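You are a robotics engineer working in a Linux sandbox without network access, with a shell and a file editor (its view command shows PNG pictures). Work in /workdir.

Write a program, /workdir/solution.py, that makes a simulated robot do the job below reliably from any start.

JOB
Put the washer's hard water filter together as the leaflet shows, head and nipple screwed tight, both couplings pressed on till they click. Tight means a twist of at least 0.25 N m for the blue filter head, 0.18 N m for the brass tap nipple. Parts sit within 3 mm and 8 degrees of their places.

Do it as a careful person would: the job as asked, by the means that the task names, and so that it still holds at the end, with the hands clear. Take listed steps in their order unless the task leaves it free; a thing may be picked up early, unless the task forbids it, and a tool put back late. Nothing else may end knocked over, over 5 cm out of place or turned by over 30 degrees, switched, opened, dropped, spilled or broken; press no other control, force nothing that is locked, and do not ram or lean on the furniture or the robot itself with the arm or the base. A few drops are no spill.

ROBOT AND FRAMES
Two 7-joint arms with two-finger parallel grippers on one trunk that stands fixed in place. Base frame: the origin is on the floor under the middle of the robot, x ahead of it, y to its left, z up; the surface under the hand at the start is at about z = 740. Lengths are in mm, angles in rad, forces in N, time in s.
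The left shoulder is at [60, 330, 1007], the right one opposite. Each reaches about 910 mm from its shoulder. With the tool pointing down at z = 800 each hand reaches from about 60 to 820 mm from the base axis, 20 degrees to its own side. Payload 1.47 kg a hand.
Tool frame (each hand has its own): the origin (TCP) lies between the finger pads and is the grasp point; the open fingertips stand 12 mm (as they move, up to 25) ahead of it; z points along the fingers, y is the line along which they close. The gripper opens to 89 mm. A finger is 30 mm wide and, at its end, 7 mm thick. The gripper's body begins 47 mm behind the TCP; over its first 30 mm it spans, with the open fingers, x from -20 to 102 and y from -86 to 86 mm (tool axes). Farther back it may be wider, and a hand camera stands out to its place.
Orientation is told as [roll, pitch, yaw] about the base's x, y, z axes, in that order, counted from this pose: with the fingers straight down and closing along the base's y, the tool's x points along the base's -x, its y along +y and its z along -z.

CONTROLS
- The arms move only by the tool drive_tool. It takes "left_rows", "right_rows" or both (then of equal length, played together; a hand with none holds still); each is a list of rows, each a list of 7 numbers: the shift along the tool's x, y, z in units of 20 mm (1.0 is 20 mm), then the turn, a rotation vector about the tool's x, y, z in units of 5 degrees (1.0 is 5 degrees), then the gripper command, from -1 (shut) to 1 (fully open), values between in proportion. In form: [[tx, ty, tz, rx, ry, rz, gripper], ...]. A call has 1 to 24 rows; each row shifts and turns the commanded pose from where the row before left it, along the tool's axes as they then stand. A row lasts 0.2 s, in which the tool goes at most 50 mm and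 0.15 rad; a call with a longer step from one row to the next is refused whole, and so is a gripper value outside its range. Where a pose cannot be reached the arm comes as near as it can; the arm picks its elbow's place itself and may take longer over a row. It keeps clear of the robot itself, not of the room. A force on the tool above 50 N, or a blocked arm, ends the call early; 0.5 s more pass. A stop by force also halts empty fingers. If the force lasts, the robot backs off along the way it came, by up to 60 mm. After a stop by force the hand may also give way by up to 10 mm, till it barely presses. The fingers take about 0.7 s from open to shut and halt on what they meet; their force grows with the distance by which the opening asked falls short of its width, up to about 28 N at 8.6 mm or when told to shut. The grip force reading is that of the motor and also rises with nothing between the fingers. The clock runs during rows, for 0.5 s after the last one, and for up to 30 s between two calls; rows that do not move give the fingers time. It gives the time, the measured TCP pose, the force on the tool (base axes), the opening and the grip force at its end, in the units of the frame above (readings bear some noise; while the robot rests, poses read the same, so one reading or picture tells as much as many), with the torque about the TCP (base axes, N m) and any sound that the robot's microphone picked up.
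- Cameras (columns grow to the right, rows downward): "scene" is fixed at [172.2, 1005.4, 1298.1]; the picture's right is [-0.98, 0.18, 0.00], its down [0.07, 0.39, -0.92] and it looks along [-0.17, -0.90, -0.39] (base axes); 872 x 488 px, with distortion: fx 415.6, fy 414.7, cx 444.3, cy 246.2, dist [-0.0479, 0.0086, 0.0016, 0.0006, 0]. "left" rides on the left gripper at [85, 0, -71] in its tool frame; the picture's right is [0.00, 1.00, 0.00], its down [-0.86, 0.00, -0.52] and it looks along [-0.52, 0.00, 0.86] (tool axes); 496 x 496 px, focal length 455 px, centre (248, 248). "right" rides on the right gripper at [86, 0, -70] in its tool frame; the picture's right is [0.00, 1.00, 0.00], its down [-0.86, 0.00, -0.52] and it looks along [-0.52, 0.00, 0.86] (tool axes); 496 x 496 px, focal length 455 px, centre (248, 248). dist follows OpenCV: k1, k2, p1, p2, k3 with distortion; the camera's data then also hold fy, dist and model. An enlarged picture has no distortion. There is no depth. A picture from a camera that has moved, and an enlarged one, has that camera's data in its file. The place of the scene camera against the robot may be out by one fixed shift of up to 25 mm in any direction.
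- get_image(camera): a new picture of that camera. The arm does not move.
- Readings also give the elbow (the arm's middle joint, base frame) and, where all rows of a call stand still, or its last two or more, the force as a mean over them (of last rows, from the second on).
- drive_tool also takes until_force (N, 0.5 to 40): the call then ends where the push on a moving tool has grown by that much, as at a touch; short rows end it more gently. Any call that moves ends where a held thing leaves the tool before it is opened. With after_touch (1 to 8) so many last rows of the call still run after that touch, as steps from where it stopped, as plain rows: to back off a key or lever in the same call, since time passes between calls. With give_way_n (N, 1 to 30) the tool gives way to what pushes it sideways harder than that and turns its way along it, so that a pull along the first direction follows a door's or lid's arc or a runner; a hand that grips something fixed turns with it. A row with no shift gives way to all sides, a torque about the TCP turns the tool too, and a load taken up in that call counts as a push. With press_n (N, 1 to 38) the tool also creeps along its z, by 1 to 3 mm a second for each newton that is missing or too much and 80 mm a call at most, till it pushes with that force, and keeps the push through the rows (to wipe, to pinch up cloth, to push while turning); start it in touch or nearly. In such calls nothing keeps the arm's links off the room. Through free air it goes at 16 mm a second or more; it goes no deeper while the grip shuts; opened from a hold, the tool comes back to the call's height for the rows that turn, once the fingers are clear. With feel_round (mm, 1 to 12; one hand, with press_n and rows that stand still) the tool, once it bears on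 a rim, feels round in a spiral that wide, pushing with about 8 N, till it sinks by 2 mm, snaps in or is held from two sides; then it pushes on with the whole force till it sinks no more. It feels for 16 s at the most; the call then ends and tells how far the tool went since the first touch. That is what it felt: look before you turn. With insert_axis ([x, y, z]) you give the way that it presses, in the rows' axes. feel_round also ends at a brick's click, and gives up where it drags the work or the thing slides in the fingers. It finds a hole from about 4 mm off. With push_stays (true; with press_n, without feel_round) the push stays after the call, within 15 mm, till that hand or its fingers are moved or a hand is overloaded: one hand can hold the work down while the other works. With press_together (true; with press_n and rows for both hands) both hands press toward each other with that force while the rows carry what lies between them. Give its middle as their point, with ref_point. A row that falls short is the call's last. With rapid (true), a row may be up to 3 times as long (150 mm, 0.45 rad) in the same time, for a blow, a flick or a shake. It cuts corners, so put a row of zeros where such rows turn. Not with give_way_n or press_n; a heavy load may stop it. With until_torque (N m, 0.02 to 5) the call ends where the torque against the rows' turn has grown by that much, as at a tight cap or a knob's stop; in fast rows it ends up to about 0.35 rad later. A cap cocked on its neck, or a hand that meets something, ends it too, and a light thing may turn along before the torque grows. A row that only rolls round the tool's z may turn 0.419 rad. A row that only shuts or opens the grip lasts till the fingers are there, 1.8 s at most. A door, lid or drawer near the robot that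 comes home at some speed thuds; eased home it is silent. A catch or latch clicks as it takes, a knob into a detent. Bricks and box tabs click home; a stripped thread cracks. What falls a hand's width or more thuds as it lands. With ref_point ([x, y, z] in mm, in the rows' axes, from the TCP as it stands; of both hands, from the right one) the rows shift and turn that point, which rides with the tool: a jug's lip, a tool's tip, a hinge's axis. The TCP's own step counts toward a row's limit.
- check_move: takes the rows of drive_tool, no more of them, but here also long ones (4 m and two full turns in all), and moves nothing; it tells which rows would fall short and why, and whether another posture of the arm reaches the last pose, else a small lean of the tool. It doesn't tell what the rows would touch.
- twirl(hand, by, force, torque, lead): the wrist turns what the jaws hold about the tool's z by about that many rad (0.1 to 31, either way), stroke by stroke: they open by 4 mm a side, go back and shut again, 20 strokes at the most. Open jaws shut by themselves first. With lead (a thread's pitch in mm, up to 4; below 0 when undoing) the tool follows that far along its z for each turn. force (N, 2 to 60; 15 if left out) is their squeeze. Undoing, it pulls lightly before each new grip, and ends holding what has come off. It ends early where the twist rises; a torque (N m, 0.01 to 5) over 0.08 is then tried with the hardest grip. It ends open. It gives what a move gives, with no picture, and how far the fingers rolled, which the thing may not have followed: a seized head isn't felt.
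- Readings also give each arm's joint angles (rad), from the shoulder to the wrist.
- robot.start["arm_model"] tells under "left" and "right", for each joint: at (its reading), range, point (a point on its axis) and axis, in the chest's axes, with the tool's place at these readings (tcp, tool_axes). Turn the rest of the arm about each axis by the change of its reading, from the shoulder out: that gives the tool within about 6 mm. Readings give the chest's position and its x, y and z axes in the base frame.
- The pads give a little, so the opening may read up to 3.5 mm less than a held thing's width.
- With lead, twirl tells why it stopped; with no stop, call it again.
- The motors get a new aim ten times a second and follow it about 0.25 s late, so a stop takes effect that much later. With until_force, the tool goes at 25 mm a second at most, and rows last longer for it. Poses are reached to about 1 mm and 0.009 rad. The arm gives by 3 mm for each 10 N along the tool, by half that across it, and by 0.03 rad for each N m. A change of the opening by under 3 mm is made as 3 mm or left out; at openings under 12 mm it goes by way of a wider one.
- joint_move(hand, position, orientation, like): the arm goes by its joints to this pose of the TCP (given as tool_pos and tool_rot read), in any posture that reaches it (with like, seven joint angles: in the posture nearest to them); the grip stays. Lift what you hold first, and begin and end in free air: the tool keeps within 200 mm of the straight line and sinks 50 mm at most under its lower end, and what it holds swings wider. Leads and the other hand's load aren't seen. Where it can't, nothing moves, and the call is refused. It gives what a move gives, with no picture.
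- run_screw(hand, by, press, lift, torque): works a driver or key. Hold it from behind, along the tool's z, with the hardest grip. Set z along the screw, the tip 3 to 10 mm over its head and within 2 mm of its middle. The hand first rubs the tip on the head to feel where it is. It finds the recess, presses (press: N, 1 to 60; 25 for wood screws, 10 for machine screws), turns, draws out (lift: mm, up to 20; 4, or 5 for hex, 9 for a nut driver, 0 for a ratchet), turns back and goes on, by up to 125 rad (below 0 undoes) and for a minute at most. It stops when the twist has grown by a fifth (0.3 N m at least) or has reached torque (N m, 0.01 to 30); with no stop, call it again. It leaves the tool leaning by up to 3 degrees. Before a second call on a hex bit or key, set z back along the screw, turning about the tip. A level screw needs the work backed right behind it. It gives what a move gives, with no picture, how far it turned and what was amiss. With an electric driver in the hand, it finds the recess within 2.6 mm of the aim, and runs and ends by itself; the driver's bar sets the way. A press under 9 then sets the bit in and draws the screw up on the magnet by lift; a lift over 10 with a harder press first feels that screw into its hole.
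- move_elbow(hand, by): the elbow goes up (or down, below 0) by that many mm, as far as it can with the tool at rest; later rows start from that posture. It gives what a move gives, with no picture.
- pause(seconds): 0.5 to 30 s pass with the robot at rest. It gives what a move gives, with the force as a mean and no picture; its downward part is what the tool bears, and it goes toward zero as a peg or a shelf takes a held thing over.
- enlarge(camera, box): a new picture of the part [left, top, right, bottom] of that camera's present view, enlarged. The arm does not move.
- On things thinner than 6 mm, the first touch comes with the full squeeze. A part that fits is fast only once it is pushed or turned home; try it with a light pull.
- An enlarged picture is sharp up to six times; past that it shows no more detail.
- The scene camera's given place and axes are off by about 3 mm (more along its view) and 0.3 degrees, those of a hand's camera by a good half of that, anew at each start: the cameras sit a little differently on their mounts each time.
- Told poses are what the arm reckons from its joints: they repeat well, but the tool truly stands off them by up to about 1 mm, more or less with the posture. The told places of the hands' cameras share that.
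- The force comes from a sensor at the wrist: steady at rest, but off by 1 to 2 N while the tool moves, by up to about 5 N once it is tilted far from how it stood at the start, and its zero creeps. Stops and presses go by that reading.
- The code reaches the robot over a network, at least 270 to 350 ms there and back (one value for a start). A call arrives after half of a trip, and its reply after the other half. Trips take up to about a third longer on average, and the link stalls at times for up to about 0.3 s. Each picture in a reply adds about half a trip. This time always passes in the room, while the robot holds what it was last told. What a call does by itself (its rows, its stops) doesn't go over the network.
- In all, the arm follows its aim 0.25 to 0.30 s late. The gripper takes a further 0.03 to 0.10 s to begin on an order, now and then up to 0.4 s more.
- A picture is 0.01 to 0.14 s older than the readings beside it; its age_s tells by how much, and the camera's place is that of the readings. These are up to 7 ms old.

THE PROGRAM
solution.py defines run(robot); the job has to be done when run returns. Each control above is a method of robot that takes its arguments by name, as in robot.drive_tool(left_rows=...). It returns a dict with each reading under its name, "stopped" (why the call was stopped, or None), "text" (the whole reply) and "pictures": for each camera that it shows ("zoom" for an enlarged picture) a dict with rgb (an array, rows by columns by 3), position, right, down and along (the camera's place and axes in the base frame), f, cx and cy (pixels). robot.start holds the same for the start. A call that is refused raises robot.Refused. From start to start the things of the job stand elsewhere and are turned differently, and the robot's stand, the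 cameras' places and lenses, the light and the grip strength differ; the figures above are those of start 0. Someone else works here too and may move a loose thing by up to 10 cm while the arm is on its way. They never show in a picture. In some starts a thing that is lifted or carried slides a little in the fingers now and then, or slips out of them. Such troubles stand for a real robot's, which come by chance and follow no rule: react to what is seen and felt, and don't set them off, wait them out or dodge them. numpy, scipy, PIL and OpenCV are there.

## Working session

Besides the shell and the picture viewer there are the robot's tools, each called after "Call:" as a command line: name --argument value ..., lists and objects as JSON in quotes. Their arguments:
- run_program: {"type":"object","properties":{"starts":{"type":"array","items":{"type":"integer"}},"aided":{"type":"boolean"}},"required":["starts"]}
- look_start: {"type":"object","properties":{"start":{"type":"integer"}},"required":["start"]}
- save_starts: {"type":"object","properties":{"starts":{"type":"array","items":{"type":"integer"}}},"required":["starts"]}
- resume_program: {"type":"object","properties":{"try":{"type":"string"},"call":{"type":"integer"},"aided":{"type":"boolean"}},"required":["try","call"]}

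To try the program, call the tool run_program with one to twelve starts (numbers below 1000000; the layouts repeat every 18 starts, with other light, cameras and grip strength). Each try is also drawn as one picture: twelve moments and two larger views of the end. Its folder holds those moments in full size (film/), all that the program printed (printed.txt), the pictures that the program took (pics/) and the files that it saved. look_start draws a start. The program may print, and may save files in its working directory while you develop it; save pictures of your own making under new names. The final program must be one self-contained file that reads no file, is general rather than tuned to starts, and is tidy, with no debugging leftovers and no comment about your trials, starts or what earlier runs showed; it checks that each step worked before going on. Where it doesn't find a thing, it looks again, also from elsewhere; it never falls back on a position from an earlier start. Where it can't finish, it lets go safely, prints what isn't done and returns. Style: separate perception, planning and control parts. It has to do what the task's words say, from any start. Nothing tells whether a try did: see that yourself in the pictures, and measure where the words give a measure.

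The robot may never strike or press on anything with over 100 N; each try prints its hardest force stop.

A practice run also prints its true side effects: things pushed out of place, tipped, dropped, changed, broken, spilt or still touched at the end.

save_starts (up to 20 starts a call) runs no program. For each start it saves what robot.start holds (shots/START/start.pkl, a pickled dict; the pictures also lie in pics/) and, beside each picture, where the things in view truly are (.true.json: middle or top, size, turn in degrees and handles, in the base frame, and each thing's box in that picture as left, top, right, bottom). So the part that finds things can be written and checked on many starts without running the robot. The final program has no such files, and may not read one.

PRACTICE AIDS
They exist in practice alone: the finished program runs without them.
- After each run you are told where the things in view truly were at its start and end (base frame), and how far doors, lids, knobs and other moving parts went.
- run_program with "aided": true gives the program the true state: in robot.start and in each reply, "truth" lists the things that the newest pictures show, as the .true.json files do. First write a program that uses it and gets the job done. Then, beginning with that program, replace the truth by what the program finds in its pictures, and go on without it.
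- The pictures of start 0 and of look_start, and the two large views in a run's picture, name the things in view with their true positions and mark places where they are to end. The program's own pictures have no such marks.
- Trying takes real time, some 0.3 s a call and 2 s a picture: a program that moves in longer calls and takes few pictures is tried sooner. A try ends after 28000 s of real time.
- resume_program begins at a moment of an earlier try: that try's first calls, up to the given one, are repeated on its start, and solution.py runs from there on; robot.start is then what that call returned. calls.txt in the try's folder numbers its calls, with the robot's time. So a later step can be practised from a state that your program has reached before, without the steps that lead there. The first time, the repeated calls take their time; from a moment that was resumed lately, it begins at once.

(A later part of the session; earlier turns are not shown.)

Call:
run_program --starts '[302,308,304,284,285,286,287,288,289,291,292,293]' --aided true

```text
start 302: the program ran to its end; ended at 885 s after 247 calls; force stops 0; side effects: none; picture: runs/054_start302/film.png
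truly, at the start (base frame, mm): clear filter bowl middle [363.0, -96.0, 791.0], turned -15.0 degrees; steel strainer middle [439.0, -242.0, 746.0], turned -74.0 degrees; white pleated cartridge middle [355.0, -5.0, 758.0], turned 7.0 degrees; green divider middle [508.0, -163.0, 746.0], turned -20.0 degrees; orange descaler cartridge middle [482.0, -54.0, 753.0], turned -169.0 degrees; black sealing ring middle [630.0, 86.0, 755.0], turned -117.0 degrees; red screen washer middle [582.0, -204.0, 747.0], turned -148.0 degrees; blue filter head middle [627.0, -280.0, 755.0], turned -86.0 degrees; brass tap nipple middle [608.0, -106.0, 754.0], turned -15.0 degrees; yellow hose coupling middle [335.0, -396.0, 752.0], turned -118.0 degrees; grey hose coupling middle [370.0, -199.0, 752.0], turned 150.0 degrees; wooden ring rest middle [630.0, 86.0, 746.0], turned -117.0 degrees; white guide roller middle [590.0, 420.0, 748.0], turned -90.0 degrees; leaflet middle [811.0, -72.0, 873.0], turned -94.0 degrees
truly, at the end (base frame, mm): clear filter bowl middle [362.0, -133.0, 768.0], turned -1.0 degrees; steel strainer middle [439.0, -242.0, 746.0], turned -74.0 degrees; white pleated cartridge middle [352.0, 25.0, 758.0], turned 3.0 degrees; green divider middle [508.0, -163.0, 746.0], turned -20.0 degrees; orange descaler cartridge middle [482.0, -54.0, 753.0], turned -169.0 degrees; black sealing ring middle [630.0, 86.0, 755.0], turned -117.0 degrees; red screen washer middle [582.0, -204.0, 747.0], turned -148.0 degrees; blue filter head middle [627.0, -280.0, 755.0], turned -86.0 degrees; brass tap nipple middle [608.0, -106.0, 754.0], turned -15.0 degrees; yellow hose coupling middle [335.0, -396.0, 752.0], turned -118.0 degrees; grey hose coupling middle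 [370.0, -199.0, 752.0], turned 150.0 degrees
DROP on white cartridge [ -4.2   9.1 -37.2]
Trying again: the filter bowl has slipped.
Trying again: the filter bowl is nowhere to be seen.
Trying again: the filter bowl is nowhere to be seen.
Trying again: the filter bowl is nowhere to be seen.
Trying again: the filter bowl is nowhere to be seen.
Trying again: the filter bowl is nowhere to be seen.
Giving up: too many tries.
Not fitted: steel strainer, white cartridge, green divider, orange cartridge, sealing ring, filter head, screen washer, tap nipple, yellow coupling, grey coupling.

start 308: the program ran to its end; ended at 776 s after 196 calls; force stops 0; side effects: none; picture: runs/054_start308/film.png
truly, at the start (base frame, mm): clear filter bowl middle [487.0, -245.0, 791.0], turned -97.0 degrees; steel strainer middle [621.0, -30.0, 746.0], turned 12.0 degrees; white pleated cartridge middle [395.0, 6.0, 758.0], turned 134.0 degrees; green divider middle [518.0, 36.0, 746.0], turned 99.0 degrees; orange descaler cartridge middle [634.0, 185.0, 753.0], turned 106.0 degrees; black sealing ring middle [610.0, 77.0, 755.0], turned -82.0 degrees; red screen washer middle [549.0, -69.0, 747.0], turned -42.0 degrees; blue filter head middle [678.0, -250.0, 755.0], turned -15.0 degrees; brass tap nipple middle [679.0, -73.0, 754.0], turned 85.0 degrees; yellow hose coupling middle [501.0, -346.0, 752.0], turned 24.0 degrees; grey hose coupling middle [394.0, -89.0, 752.0], turned 152.0 degrees; wooden ring rest middle [610.0, 77.0, 746.0], turned -82.0 degrees; white guide roller middle [640.0, 420.0, 748.0], turned -90.0 degrees
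truly, at the end (base frame, mm): clear filter bowl middle [499.0, -352.0, 791.0], turned -49.0 degrees; steel strainer middle [621.0, -30.0, 746.0], turned 12.0 degrees; white pleated cartridge middle [395.0, 6.0, 758.0], turned 134.0 degrees; green divider middle [518.0, 36.0, 746.0], turned 99.0 degrees; orange descaler cartridge middle [634.0, 185.0, 753.0], turned 106.0 degrees; black sealing ring middle [610.0, 77.0, 755.0], turned -82.0 degrees; red screen washer middle [549.0, -69.0, 747.0], turned -42.0 degrees; blue filter head middle [678.0, -250.0, 755.0], turned -15.0 degrees; brass tap nipple middle [679.0, -73.0, 754.0], turned 85.0 degrees; yellow hose coupling middle [391.0, -344.0, 752.0], turned 77.0 degrees; grey hose coupling middle [394.0, -89.0, 752.0], turned 152.0 degrees
DROP on yellow coupling [-20.2   1.3 -41.2]
Trying again: the filter bowl has slipped.
Trying again: the filter bowl is nowhere to be seen.
Trying again: the filter bowl is nowhere to be seen.
Trying again: the filter bowl is nowhere to be seen.
Trying again: the filter bowl is nowhere to be seen.
Trying again: the filter bowl is nowhere to be seen.
Giving up: too many tries.
Not fitted: steel strainer, white cartridge, green divider, orange cartridge, sealing ring, filter head, screen washer, tap nipple, yellow coupling, grey coupling.

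start 304: the program ran to its end; ended at 1118 s after 495 calls; force stops 0; side effects: none; picture: runs/054_start304/film.png
truly, at the start (base frame, mm): clear filter bowl middle [569.0, -373.0, 791.0], turned -110.0 degrees; steel strainer middle [374.0, -199.0, 746.0], turned 130.0 degrees; white pleated cartridge middle [378.0, 74.0, 758.0], turned -22.0 degrees; green divider middle [295.0, -79.0, 746.0], turned -161.0 degrees; orange descaler cartridge middle [486.0, -158.0, 753.0], turned -66.0 degrees; black sealing ring middle [480.0, 33.0, 755.0], turned -94.0 degrees; red screen washer middle [356.0, -317.0, 747.0], turned -84.0 degrees; blue filter head middle [421.0, -69.0, 755.0], turned 68.0 degrees; brass tap nipple middle [282.0, -387.0, 754.0], turned -13.0 degrees; yellow hose coupling middle [440.0, -272.0, 752.0], turned -65.0 degrees; grey hose coupling middle [528.0, -52.0, 752.0], turned -144.0 degrees; wooden ring rest middle [480.0, 33.0, 746.0], turned -94.0 degrees; leaflet middle [795.0, -67.0, 873.0], turned -77.0 degrees
truly, at the end (base frame, mm): clear filter bowl middle [357.0, 21.0, 791.0], turned 55.0 degrees; steel strainer middle [346.0, 4.0, 758.0], turned 124.0 degrees; white pleated cartridge middle [346.0, 4.0, 782.0], turned 33.0 degrees; green divider middle [346.0, 4.0, 806.0], turned -161.0 degrees; orange descaler cartridge middle [345.0, 4.0, 825.0], turned -68.0 degrees; black sealing ring middle [346.0, 4.0, 828.0], turned -96.0 degrees; blue filter head middle [345.0, 4.0, 846.0], turned 57.0 degrees; brass tap nipple middle [345.0, 4.0, 872.0], turned 67.0 degrees; yellow hose coupling middle [345.0, 4.0, 898.0], turned 99.0 degrees; grey hose coupling middle [377.0, 50.0, 775.0], turned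 10.0 degrees; white guide roller middle [540.0, 520.0, 748.0], turned -90.0 degrees; white guide roller middle [540.0, 470.0, 748.0], turned -90.0 degrees; white guide roller middle [540.0, 420.0, 748.0], turned -90.0 degrees
DROP on white cartridge [  4.3  -8.5 -39.8]
Trying again: the filter bowl has slipped.
Trying again: the fingers missed the steel strainer.
Trying again: the steel strainer is not where it was.
Trying again: the white cartridge is not where it was.
The filter is put together.

start 284: the program ran to its end; ended at 1100 s after 500 calls; force stops 0; side effects: none; picture: runs/054_start284/film.png
truly, at the start (base frame, mm): clear filter bowl middle [363.0, -96.0, 791.0], turned -15.0 degrees; steel strainer middle [439.0, -242.0, 746.0], turned -74.0 degrees; white pleated cartridge middle [355.0, -5.0, 758.0], turned 7.0 degrees; green divider middle [508.0, -163.0, 746.0], turned -20.0 degrees; orange descaler cartridge middle [482.0, -54.0, 753.0], turned -169.0 degrees; black sealing ring middle [630.0, 86.0, 755.0], turned -117.0 degrees; red screen washer middle [582.0, -204.0, 747.0], turned -148.0 degrees; blue filter head middle [627.0, -280.0, 755.0], turned -86.0 degrees; brass tap nipple middle [608.0, -106.0, 754.0], turned -15.0 degrees; yellow hose coupling middle [335.0, -396.0, 752.0], turned -118.0 degrees; grey hose coupling middle [370.0, -199.0, 752.0], turned 150.0 degrees; wooden ring rest middle [630.0, 86.0, 746.0], turned -117.0 degrees
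truly, at the end (base frame, mm): clear filter bowl middle [448.0, 94.0, 791.0], turned 77.0 degrees; steel strainer middle [443.0, 75.0, 758.0], turned -76.0 degrees; white pleated cartridge middle [443.0, 75.0, 782.0], turned 5.0 degrees; green divider middle [443.0, 74.0, 806.0], turned -12.0 degrees; orange descaler cartridge middle [443.0, 75.0, 825.0], turned -166.0 degrees; black sealing ring middle [443.0, 74.0, 828.0], turned -109.0 degrees; blue filter head middle [443.0, 75.0, 846.0], turned -92.0 degrees; brass tap nipple middle [443.0, 75.0, 872.0], turned -44.0 degrees; grey hose coupling middle [456.0, 129.0, 775.0], turned 33.0 degrees
DROP on green divider [ 10.2 -20.  -45.6]
Trying again: the filter bowl has slipped.
Trying again: no clear way for the left hand.
Trying again: no clear way for the left hand.
The filter is put together.

start 285: the program ran to its end; ended at 1023 s after 432 calls; force stops 0; side effects: none; picture: runs/054_start285/film.png
truly, at the start (base frame, mm): clear filter bowl middle [563.0, -153.0, 791.0], turned 83.0 degrees; steel strainer middle [388.0, -145.0, 746.0], turned 91.0 degrees; white pleated cartridge middle [531.0, 224.0, 758.0], turned 39.0 degrees; green divider middle [407.0, -210.0, 746.0], turned -133.0 degrees; orange descaler cartridge middle [652.0, -81.0, 753.0], turned -39.0 degrees; black sealing ring middle [646.0, 10.0, 755.0], turned -61.0 degrees; red screen washer middle [510.0, -366.0, 747.0], turned 88.0 degrees; blue filter head middle [425.0, -47.0, 755.0], turned -168.0 degrees; brass tap nipple middle [640.0, -240.0, 754.0], turned -24.0 degrees; yellow hose coupling middle [506.0, -305.0, 752.0], turned -113.0 degrees; grey hose coupling middle [645.0, -316.0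, 752.0], turned -40.0 degrees; wooden ring rest middle [646.0, 10.0, 746.0], turned -61.0 degrees; leaflet middle [864.0, -77.0, 873.0], turned -93.0 degrees
truly, at the end (base frame, mm): clear filter bowl middle [442.0, 105.0, 791.0], turned 76.0 degrees; steel strainer middle [437.0, 86.0, 758.0], turned 88.0 degrees; white pleated cartridge middle [437.0, 86.0, 782.0], turned 37.0 degrees; green divider middle [437.0, 86.0, 806.0], turned -119.0 degrees; orange descaler cartridge middle [437.0, 85.0, 825.0], turned -39.0 degrees; black sealing ring middle [437.0, 87.0, 828.0], turned -57.0 degrees; blue filter head middle [437.0, 86.0, 846.0], turned -178.0 degrees; brass tap nipple middle [437.0, 86.0, 872.0], turned -50.0 degrees; yellow hose coupling middle [437.0, 86.0, 898.0], turned 106.0 degrees; grey hose coupling middle [451.0, 140.0, 775.0], turned -65.0 degrees
DROP on grey coupling [  7.4  -5.5 -43.9]
Trying again: the filter bowl has slipped.
Trying again: the grey coupling is not where it was.
The filter is put together.

start 286: the program ran to its end; ended at 1104 s after 496 calls; force stops 0; side effects: none; picture: runs/054_start286/film.png
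truly, at the start (base frame, mm): clear filter bowl middle [569.0, -373.0, 791.0], turned -110.0 degrees; steel strainer middle [374.0, -199.0, 746.0], turned 130.0 degrees; white pleated cartridge middle [378.0, 74.0, 758.0], turned -22.0 degrees; green divider middle [295.0, -79.0, 746.0], turned -161.0 degrees; orange descaler cartridge middle [486.0, -158.0, 753.0], turned -66.0 degrees; black sealing ring middle [480.0, 33.0, 755.0], turned -94.0 degrees; red screen washer middle [356.0, -317.0, 747.0], turned -84.0 degrees; blue filter head middle [421.0, -69.0, 755.0], turned 68.0 degrees; brass tap nipple middle [282.0, -387.0, 754.0], turned -13.0 degrees; yellow hose coupling middle [440.0, -272.0, 752.0], turned -65.0 degrees; grey hose coupling middle [528.0, -52.0, 752.0], turned -144.0 degrees; wooden ring rest middle [480.0, 33.0, 746.0], turned -94.0 degrees; leaflet middle [795.0, -67.0, 873.0], turned -77.0 degrees
truly, at the end (base frame, mm): clear filter bowl middle [347.0, 202.0, 791.0], turned 76.0 degrees; steel strainer middle [343.0, 183.0, 758.0], turned 64.0 degrees; white pleated cartridge middle [342.0, 183.0, 782.0], turned -32.0 degrees; green divider middle [342.0, 183.0, 806.0], turned -166.0 degrees; orange descaler cartridge middle [342.0, 183.0, 825.0], turned -62.0 degrees; black sealing ring middle [342.0, 182.0, 828.0], turned -168.0 degrees; blue filter head middle [342.0, 183.0, 846.0], turned 59.0 degrees; brass tap nipple middle [342.0, 183.0, 872.0], turned -32.0 degrees; yellow hose coupling middle [342.0, 183.0, 898.0], turned 107.0 degrees; grey hose coupling middle [356.0, 237.0, 775.0], turned 165.0 degrees; white guide roller middle [540.0, 520.0, 748.0], turned -90.0 degrees; white guide roller middle [540.0,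 470.0, 748.0], turned -90.0 degrees; white guide roller middle [540.0, 420.0, 748.0], turned -90.0 degrees
DROP on grey coupling [  1.6   1.1 -39.5]
Trying again: the filter bowl has slipped.
Trying again: the fingers met something on their way to the sealing ring.
Trying again: no clear way for the right hand.
Trying again: the grey coupling is not where it was.
Trying again: no clear way for the left hand.
The filter is put together.

start 287: the program ran to its end; ended at 603 s after 306 calls; force stops 0; side effects: none; picture: runs/054_start287/film.png
truly, at the start (base frame, mm): clear filter bowl middle [402.0, -53.0, 791.0], turned -22.0 degrees; steel strainer middle [407.0, -204.0, 746.0], turned -70.0 degrees; white pleated cartridge middle [397.0, 179.0, 758.0], turned 128.0 degrees; green divider middle [495.0, 106.0, 746.0], turned 16.0 degrees; orange descaler cartridge middle [634.0, -99.0, 753.0], turned -28.0 degrees; black sealing ring middle [583.0, 34.0, 755.0], turned -98.0 degrees; red screen washer middle [604.0, -272.0, 747.0], turned -65.0 degrees; blue filter head middle [527.0, -403.0, 755.0], turned 49.0 degrees; brass tap nipple middle [476.0, -263.0, 754.0], turned -26.0 degrees; yellow hose coupling middle [557.0, -186.0, 752.0], turned 151.0 degrees; grey hose coupling middle [556.0, -114.0, 752.0], turned -76.0 degrees; wooden ring rest middle [583.0, 34.0, 746.0], turned -98.0 degrees; white guide roller middle [590.0, 420.0, 748.0], turned -90.0 degrees; leaflet middle [780.0, -45.0, 873.0], turned -88.0 degrees
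truly, at the end (base frame, mm): clear filter bowl middle [445.0, -20.0, 791.0], turned 75.0 degrees; white pleated cartridge middle [439.0, -40.0, 782.0], turned 131.0 degrees; orange descaler cartridge middle [440.0, -39.0, 825.0], turned -32.0 degrees; black sealing ring middle [440.0, 18.0, 754.0], turned 13.0 degrees; yellow hose coupling middle [666.0, -200.0, 752.0], turned -64.0 degrees
DROP on grey coupling [ 36.4  14.9 -46. ]
Trying again: the filter bowl has slipped.
Trying again: the filter bowl has slipped.
Trying again: the sealing ring has slipped.
Trying again: no way to handle the sealing ring.
Trying again: the sealing ring is not where it was.
Trying again: no way to handle the sealing ring.
Trying again: no way to handle the sealing ring.
Trying again: the sealing ring is not where it was.
Giving up: too many tries.
Not fitted: sealing ring, filter head, screen washer, tap nipple, yellow coupling, grey coupling.

start 288: the program ran to its end; ended at 544 s after 281 calls; force stops 0; side effects: none; picture: runs/054_start288/film.png
truly, at the start (base frame, mm): clear filter bowl middle [519.0, -184.0, 791.0], turned 158.0 degrees; steel strainer middle [378.0, -144.0, 746.0], turned 96.0 degrees; white pleated cartridge middle [436.0, -304.0, 758.0], turned -18.0 degrees; green divider middle [726.0, 39.0, 746.0], turned 151.0 degrees; orange descaler cartridge middle [394.0, 40.0, 753.0], turned -152.0 degrees; black sealing ring middle [543.0, -73.0, 755.0], turned -83.0 degrees; red screen washer middle [549.0, -495.0, 747.0], turned 160.0 degrees; blue filter head middle [634.0, -202.0, 755.0], turned -14.0 degrees; brass tap nipple middle [356.0, -380.0, 754.0], turned 145.0 degrees; yellow hose coupling middle [373.0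, -299.0, 752.0], turned -140.0 degrees; grey hose coupling middle [439.0, -394.0, 752.0], turned -134.0 degrees; wooden ring rest middle [543.0, -73.0, 746.0], turned -83.0 degrees
truly, at the end (base frame, mm): clear filter bowl middle [493.0, 19.0, 791.0], turned -112.0 degrees; steel strainer middle [501.0, 37.0, 758.0], turned 83.0 degrees; white pleated cartridge middle [500.0, 37.0, 782.0], turned -13.0 degrees; green divider middle [500.0, 38.0, 806.0], turned 151.0 degrees; orange descaler cartridge middle [501.0, 38.0, 825.0], turned -130.0 degrees; black sealing ring middle [500.0, 38.0, 828.0], turned -86.0 degrees; blue filter head middle [500.0, 38.0, 855.0], turned -21.0 degrees; brass tap nipple middle [356.0, -380.0, 754.0], turned 145.0 degrees; yellow hose coupling middle [373.0, -299.0, 752.0], turned -140.0 degrees; grey hose coupling middle [439.0, -394.0, 752.0], turned -134.0 degrees
DROP on orange cartridge [ 57.  -20.3 -38.3]
Trying again: the filter bowl has slipped.
Trying again: the filter bowl met something where it was to stand.
Trying again: the orange cartridge is not where it was.
Trying again: the filter bowl is not where it was.
Trying again: no way to hold the base.
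Trying again: no way to hold the base.
Trying again: no way to hold the base.
Trying again: no way to hold the base.
Trying again: no way to hold the base.
Trying again: no way to hold the base.
Giving up: too many tries.
Not fitted: filter head, screen washer, tap nipple, yellow coupling, grey coupling.

start 289: the program ran to its end; ended at 1049 s after 451 calls; force stops 0; side effects: none; picture: runs/054_start289/film.png
truly, at the start (base frame, mm): clear filter bowl middle [410.0, -29.0, 791.0], turned 119.0 degrees; steel strainer middle [657.0, -140.0, 746.0], turned -144.0 degrees; white pleated cartridge middle [466.0, 210.0, 758.0], turned -83.0 degrees; green divider middle [405.0, -309.0, 746.0], turned -61.0 degrees; orange descaler cartridge middle [448.0, 105.0, 753.0], turned 14.0 degrees; black sealing ring middle [554.0, 54.0, 755.0], turned -90.0 degrees; red screen washer middle [561.0, -92.0, 747.0], turned -81.0 degrees; blue filter head middle [521.0, -156.0, 755.0], turned -173.0 degrees; brass tap nipple middle [390.0, -167.0, 754.0], turned -122.0 degrees; yellow hose coupling middle [489.0, -326.0, 752.0], turned -106.0 degrees; grey hose coupling middle [615.0, -241.0, 752.0], turned -144.0 degrees; wooden ring rest middle [554.0, 54.0, 746.0], turned -90.0 degrees
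truly, at the end (base frame, mm): clear filter bowl middle [428.0, -24.0, 791.0], turned 75.0 degrees; steel strainer middle [422.0, -43.0, 758.0], turned -132.0 degrees; white pleated cartridge middle [422.0, -43.0, 782.0], turned -87.0 degrees; green divider middle [423.0, -44.0, 806.0], turned -62.0 degrees; orange descaler cartridge middle [423.0, -44.0, 825.0], turned 12.0 degrees; black sealing ring middle [423.0, -43.0, 828.0], turned -90.0 degrees; blue filter head middle [423.0, -43.0, 846.0], turned 178.0 degrees; brass tap nipple middle [423.0, -43.0, 872.0], turned 48.0 degrees; yellow hose coupling middle [423.0, -43.0, 898.0], turned -3.0 degrees; grey hose coupling middle [438.0, 11.0, 775.0], turned 179.0 degrees
DROP on orange cartridge [ 47.8 -26.2 -44.1]
Trying again: the filter bowl has slipped.
Trying again: the orange cartridge is not where it was.
The filter is put together.

start 291: the program ran to its end; ended at 1017 s after 436 calls; force stops 0; side effects: none; picture: runs/054_start291/film.png
truly, at the start (base frame, mm): clear filter bowl middle [427.0, -189.0, 791.0], turned 178.0 degrees; steel strainer middle [597.0, -159.0, 746.0], turned -6.0 degrees; white pleated cartridge middle [421.0, 139.0, 758.0], turned 92.0 degrees; green divider middle [458.0, 62.0, 746.0], turned -132.0 degrees; orange descaler cartridge middle [541.0, 236.0, 753.0], turned -10.0 degrees; black sealing ring middle [571.0, 31.0, 755.0], turned -74.0 degrees; red screen washer middle [475.0, -271.0, 747.0], turned -19.0 degrees; blue filter head middle [404.0, -81.0, 755.0], turned -97.0 degrees; brass tap nipple middle [616.0, -211.0, 754.0], turned 177.0 degrees; yellow hose coupling middle [438.0, -383.0, 752.0], turned 170.0 degrees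; grey hose coupling middle [586.0, -359.0, 752.0], turned -152.0 degrees; wooden ring rest middle [571.0, 31.0, 746.0], turned -74.0 degrees
truly, at the end (base frame, mm): clear filter bowl middle [366.0, 40.0, 791.0], turned 79.0 degrees; steel strainer middle [362.0, 21.0, 758.0], turned -11.0 degrees; white pleated cartridge middle [363.0, 20.0, 782.0], turned 91.0 degrees; green divider middle [363.0, 20.0, 806.0], turned -101.0 degrees; orange descaler cartridge middle [362.0, 20.0, 825.0], turned -6.0 degrees; black sealing ring middle [363.0, 20.0, 828.0], turned -73.0 degrees; blue filter head middle [362.0, 21.0, 846.0], turned -106.0 degrees; brass tap nipple middle [362.0, 21.0, 872.0], turned 18.0 degrees; yellow hose coupling middle [362.0, 21.0, 898.0], turned 48.0 degrees; grey hose coupling middle [374.0, 76.0, 775.0], turned 34.0 degrees
Trying again: the filter bowl is not where it was.
DROP on green divider [ 54.5  11.4 -48.8]
Trying again: the filter bowl has slipped.
Trying again: the green divider is not where it was.
The filter is put together.

start 292: the program ran to its end; ended at 1097 s after 445 calls; force stops 0; side effects: none; picture: runs/054_start292/film.png
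truly, at the start (base frame, mm): clear filter bowl middle [603.0, -294.0, 791.0], turned -89.0 degrees; steel strainer middle [609.0, -168.0, 746.0], turned 10.0 degrees; white pleated cartridge middle [487.0, -291.0, 758.0], turned -59.0 degrees; green divider middle [670.0, -218.0, 746.0], turned -1.0 degrees; orange descaler cartridge middle [504.0, -206.0, 753.0], turned 176.0 degrees; black sealing ring middle [652.0, -1.0, 755.0], turned -69.0 degrees; red screen washer middle [693.0, -492.0, 747.0], turned 164.0 degrees; blue filter head middle [510.0, -437.0, 755.0], turned 42.0 degrees; brass tap nipple middle [756.0, -292.0, 754.0], turned -52.0 degrees; yellow hose coupling middle [476.0, -41.0, 752.0], turned 95.0 degrees; grey hose coupling middle [517.0, -141.0, 752.0], turned -164.0 degrees; wooden ring rest middle [652.0, -1.0, 746.0], turned -69.0 degrees
truly, at the end (base frame, mm): clear filter bowl middle [524.0, 77.0, 791.0], turned 74.0 degrees; steel strainer middle [519.0, 58.0, 758.0], turned 21.0 degrees; white pleated cartridge middle [519.0, 58.0, 782.0], turned -86.0 degrees; green divider middle [519.0, 58.0, 806.0], turned -2.0 degrees; orange descaler cartridge middle [519.0, 58.0, 825.0], turned 178.0 degrees; black sealing ring middle [518.0, 58.0, 828.0], turned -64.0 degrees; yellow hose coupling middle [519.0, 58.0, 898.0], turned 73.0 degrees; grey hose coupling middle [534.0, 112.0, 775.0], turned -102.0 degrees
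DROP on white cartridge [ -7.1  -7.9 -34.3]
Trying again: the filter bowl has slipped.
Trying again: the white cartridge is not where it was.
Trying again: the fingers met something on their way to the orange cartridge.
Trying again: the orange cartridge is not where it was.
The filter is put together.

start 293: the program ran to its end; ended at 1074 s after 496 calls; force stops 0; side effects: none; picture: runs/054_start293/film.png
truly, at the start (base frame, mm): clear filter bowl middle [700.0, -211.0, 791.0], turned -115.0 degrees; steel strainer middle [650.0, 156.0, 746.0], turned -124.0 degrees; white pleated cartridge middle [703.0, 90.0, 758.0], turned 7.0 degrees; green divider middle [539.0, -118.0, 746.0], turned -80.0 degrees; orange descaler cartridge middle [646.0, 245.0, 753.0], turned -144.0 degrees; black sealing ring middle [754.0, -6.0, 755.0], turned -72.0 degrees; red screen washer middle [563.0, -385.0, 747.0], turned 87.0 degrees; blue filter head middle [615.0, -41.0, 755.0], turned 134.0 degrees; brass tap nipple middle [500.0, -218.0, 754.0], turned 157.0 degrees; yellow hose coupling middle [605.0, -133.0, 752.0], turned -81.0 degrees; grey hose coupling middle [603.0, -428.0, 752.0], turned -145.0 degrees
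truly, at the end (base frame, mm): clear filter bowl middle [525.0, 38.0, 791.0], turned 74.0 degrees; steel strainer middle [520.0, 19.0, 758.0], turned -146.0 degrees; white pleated cartridge middle [519.0, 19.0, 782.0], turned -6.0 degrees; green divider middle [519.0, 19.0, 806.0], turned -87.0 degrees; orange descaler cartridge middle [520.0, 19.0, 825.0], turned -144.0 degrees; black sealing ring middle [519.0, 19.0, 828.0], turned -101.0 degrees; blue filter head middle [519.0, 19.0, 846.0], turned 125.0 degrees; yellow hose coupling middle [519.0, 19.0, 898.0], turned 97.0 degrees; grey hose coupling middle [535.0, 73.0, 775.0], turned -169.0 degrees
DROP on tap nipple [ 20.2   3.4 -40.8]
Trying again: the filter bowl has slipped.
Trying again: the tap nipple is not where it was.
The filter is put together.
```

```bash
cd /workdir; ls; wc -l src/*.py; cat dev/build.sh; cat dev/resume.sh; ls runs 2>/dev/null | tail -20
```

```text
bak
dev
pics
runs
shots
solution.py
src
start0
   129 src/0_head.py
   294 src/1_parts.py
   546 src/2_perception.py
   625 src/3_planning.py
   640 src/4_control.py
   164 src/5_job.py
  2398 total
#!/bin/bash
# usage: build.sh [tries]  (no argument: the clean program)
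cd /workdir; cat src/[0-5]_*.py > solution.py
if [ -n "$1" ]; then cat dev/trace.py >> solution.py; echo "_TRIES = $1" >> solution.py; fi
python3 -c "import ast,sys; ast.parse(open('/workdir/solution.py').read())" && wc -l solution.py
#!/bin/bash
# resume.sh run call [tries] [experiment.py]
cd /workdir; dev/build.sh ${3:-3} >/dev/null
awk -v n=$2 '$1==n{b=$3} END{if(b=="")exit 1; print "_BLOB = \"" b "\"; _N0 = " n}' runs/$1/ckpt.txt >> solution.py || echo NO CHECKPOINT
[ -n "$4" ] && cat $4 >> solution.py; wc -c solution.py
053_start304
053_start305
053_start306
053_start307
053_start308
053_start309
053_start310
053_start311
054_start284
054_start285
054_start286
054_start287
054_start288
054_start289
054_start291
054_start292
054_start293
054_start302
054_start304
054_start308
```

```bash
cd /workdir; cat src/5_job.py
```

```text
# =====================================================================================
# The job
# =====================================================================================


class Job:
    """Works through the leaflet, checking each step and trying it again if need be."""

    TRIES = 12

    def __init__(self, robot):
        link = Link(robot)
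        self.world = World()
        self.planner = Planner(self.world, (Hand(link, "left"), Hand(link, "right")))
        self.mover = Mover(self.planner)
        self.scout = Scout(self.world, self.mover)
        self.worker = Worker(self.world, self.mover, self.scout)
        self.done = []
        self.fetches = Counter()

    def persist(self, action, *arguments):
        """Do something, making things safe and starting it anew after each mishap."""
        tries = 0.0
        while tries < self.TRIES:
            try:
                return action(*arguments)
            except Replan:
                tries += 0.3
            except Trouble as trouble:
                tries += 1.0
                print(f"Trying again: {trouble}.")
                self.tidy(self.worker.make_safe)
        raise Trouble("too many tries")

    @staticmethod
    def tidy(action, *arguments):
        try:
            action(*arguments)
        except Trouble as trouble:
            print(f"While clearing up: {trouble}.")

    def station_bowl(self):
        """See to it that the bowl stands where both hands can work on it."""
        bowl = self.scout.locate(BOWL)
        moved = self.world.station is None or level_distance(bowl.pose.p, self.world.station) > 15
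        if bowl.propped or moved and NIPPLE not in self.world.fast:
            move = self.planner.move_to_station()
            if move:
                self.worker.move(*move)
            self.world.station = self.world.things[BOWL].pose.p

    def make_room(self, part):
        """Take the bowl away from a part that may lie against it."""
        base = self.world.things[BOWL].pose.apply([20, 0, 0])
        if not self.scout.search(part) or level_distance(self.world.things[part].middle, base) < 110:
            self.worker.move(*self.planner.move_to_station(elsewhere=True))
            self.world.last_seen[part] = base

    def find(self, step):
        """Make sure that the part is known to be on the table, or on its seat, where it may have fallen."""
        part = step.part
        self.fetches[part] += 1
        if self.fetches[part] % 3 == 0:
            self.make_room(part)
        if not self.scout.search(part):
            if not (self.scout.peer_in(step)[0] if step.drops_in else self.scout.inspect(step).match > FAIR_MATCH):
                raise Trouble(f"the {part.name} is nowhere to be seen")
            self.world.fitted[part] = step.lodged

    def fetch(self, step):
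        """Get the part into a hand, upright; stand it up or shift it first if it needs that."""
        for _ in range(4):
            thing = self.scout.locate(step.part)
            grasp = self.planner.grasp_to_fit(thing, step) if thing.upright else None
            if grasp:
                self.scout.calibrate(grasp.hand)
                self.worker.take(grasp)
                return grasp.hand
            try:
                move = self.planner.prepare(thing)
            except NoWay:
                self.world.forget(step.part)
                raise
            self.worker.move(*move)
        raise Trouble(f"the {step.part.name} does not stay upright")

    def missing(self, part):
        """A part is not on its seat: take note of it and have the step done anew."""
        del self.world.fitted[part]
        raise Trouble(f"the {part.name} is not on its seat")

    def settle_in(self, step):
        """See to it that a part which drops into a hollow has done so."""
        for _ in range(4):
            shows, sticks_out = self.scout.peer_in(step)
            if not shows and self.scout.search(step.part):
                self.missing(step.part)
            if not sticks_out:
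                return
            self.worker.tamp(step)
        raise Trouble(f"the {step.part.name} does not drop in")

    def work_home(self, step):
        """Screw or press a part on its seat till it is fast and is seen to be home.

        A coupling whose click went unheard counts as fast once further presses no longer move it.
        """
        part = step.part
        for turns in range(4):
            seen = self.scout.inspect(step)
            if seen.match < FAIR_MATCH:
                seen = self.scout.inspect(step)
            if seen.match < FAIR_MATCH:
                self.missing(part)
            height = self.world.fitted[part] = max(seen.pose.p[2] - TABLE, step.home)
            fast = part is RING or part in self.world.fast or step.clicks and turns > 1
            if fast and height < step.home + (5.5 if step.clicks else 3) and seen.tilt < 8 * DEG:
                return
            if seen.tilt > 27 * DEG or turns and (part is RING or step.pitch and height > step.lodged - 2):
                self.worker.take_off(step, seen)
                raise Trouble(f"the {part.name} sat askew")
            if part is RING:
                self.worker.smooth_down(step, seen)
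            elif step.pitch:
                self.station_bowl()
                self.worker.screw(step)
            else:
                self.worker.press_again(step, seen)
        raise Trouble(f"the {part.name} does not go home")

    def fit(self, step):
        """One step of the leaflet: put the part on its seat, work it home and see that it is."""
        part = step.part
        self.worker.unload()
        if self.scout.locate(BOWL).propped:
            self.station_bowl()
        if part not in self.world.fitted:
            self.find(step)
        if part not in self.world.fitted:
            self.station_bowl()
            self.scout.calibrate(self.worker.right)
            self.worker.seat(self.fetch(step), step)
        if step.drops_in:
            self.settle_in(step)
        else:
            self.work_home(step)
        self.world.fitted[part] = step.home

    def run(self):
        try:
            self.persist(self.scout.survey)
            for step in LEAFLET[len(self.done):]:
                self.persist(self.fit, step)
                self.done.append(step)
        except Trouble as trouble:
            print(f"Giving up: {trouble}.")
        for hand in self.planner.hands:
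            self.tidy(self.mover.park, hand)
        undone = [step.part.name for step in LEAFLET if step not in self.done]
        print(f"Not fitted: {', '.join(undone)}." if undone else "The filter is put together.")


def run(robot):
    Job(robot).run()
```

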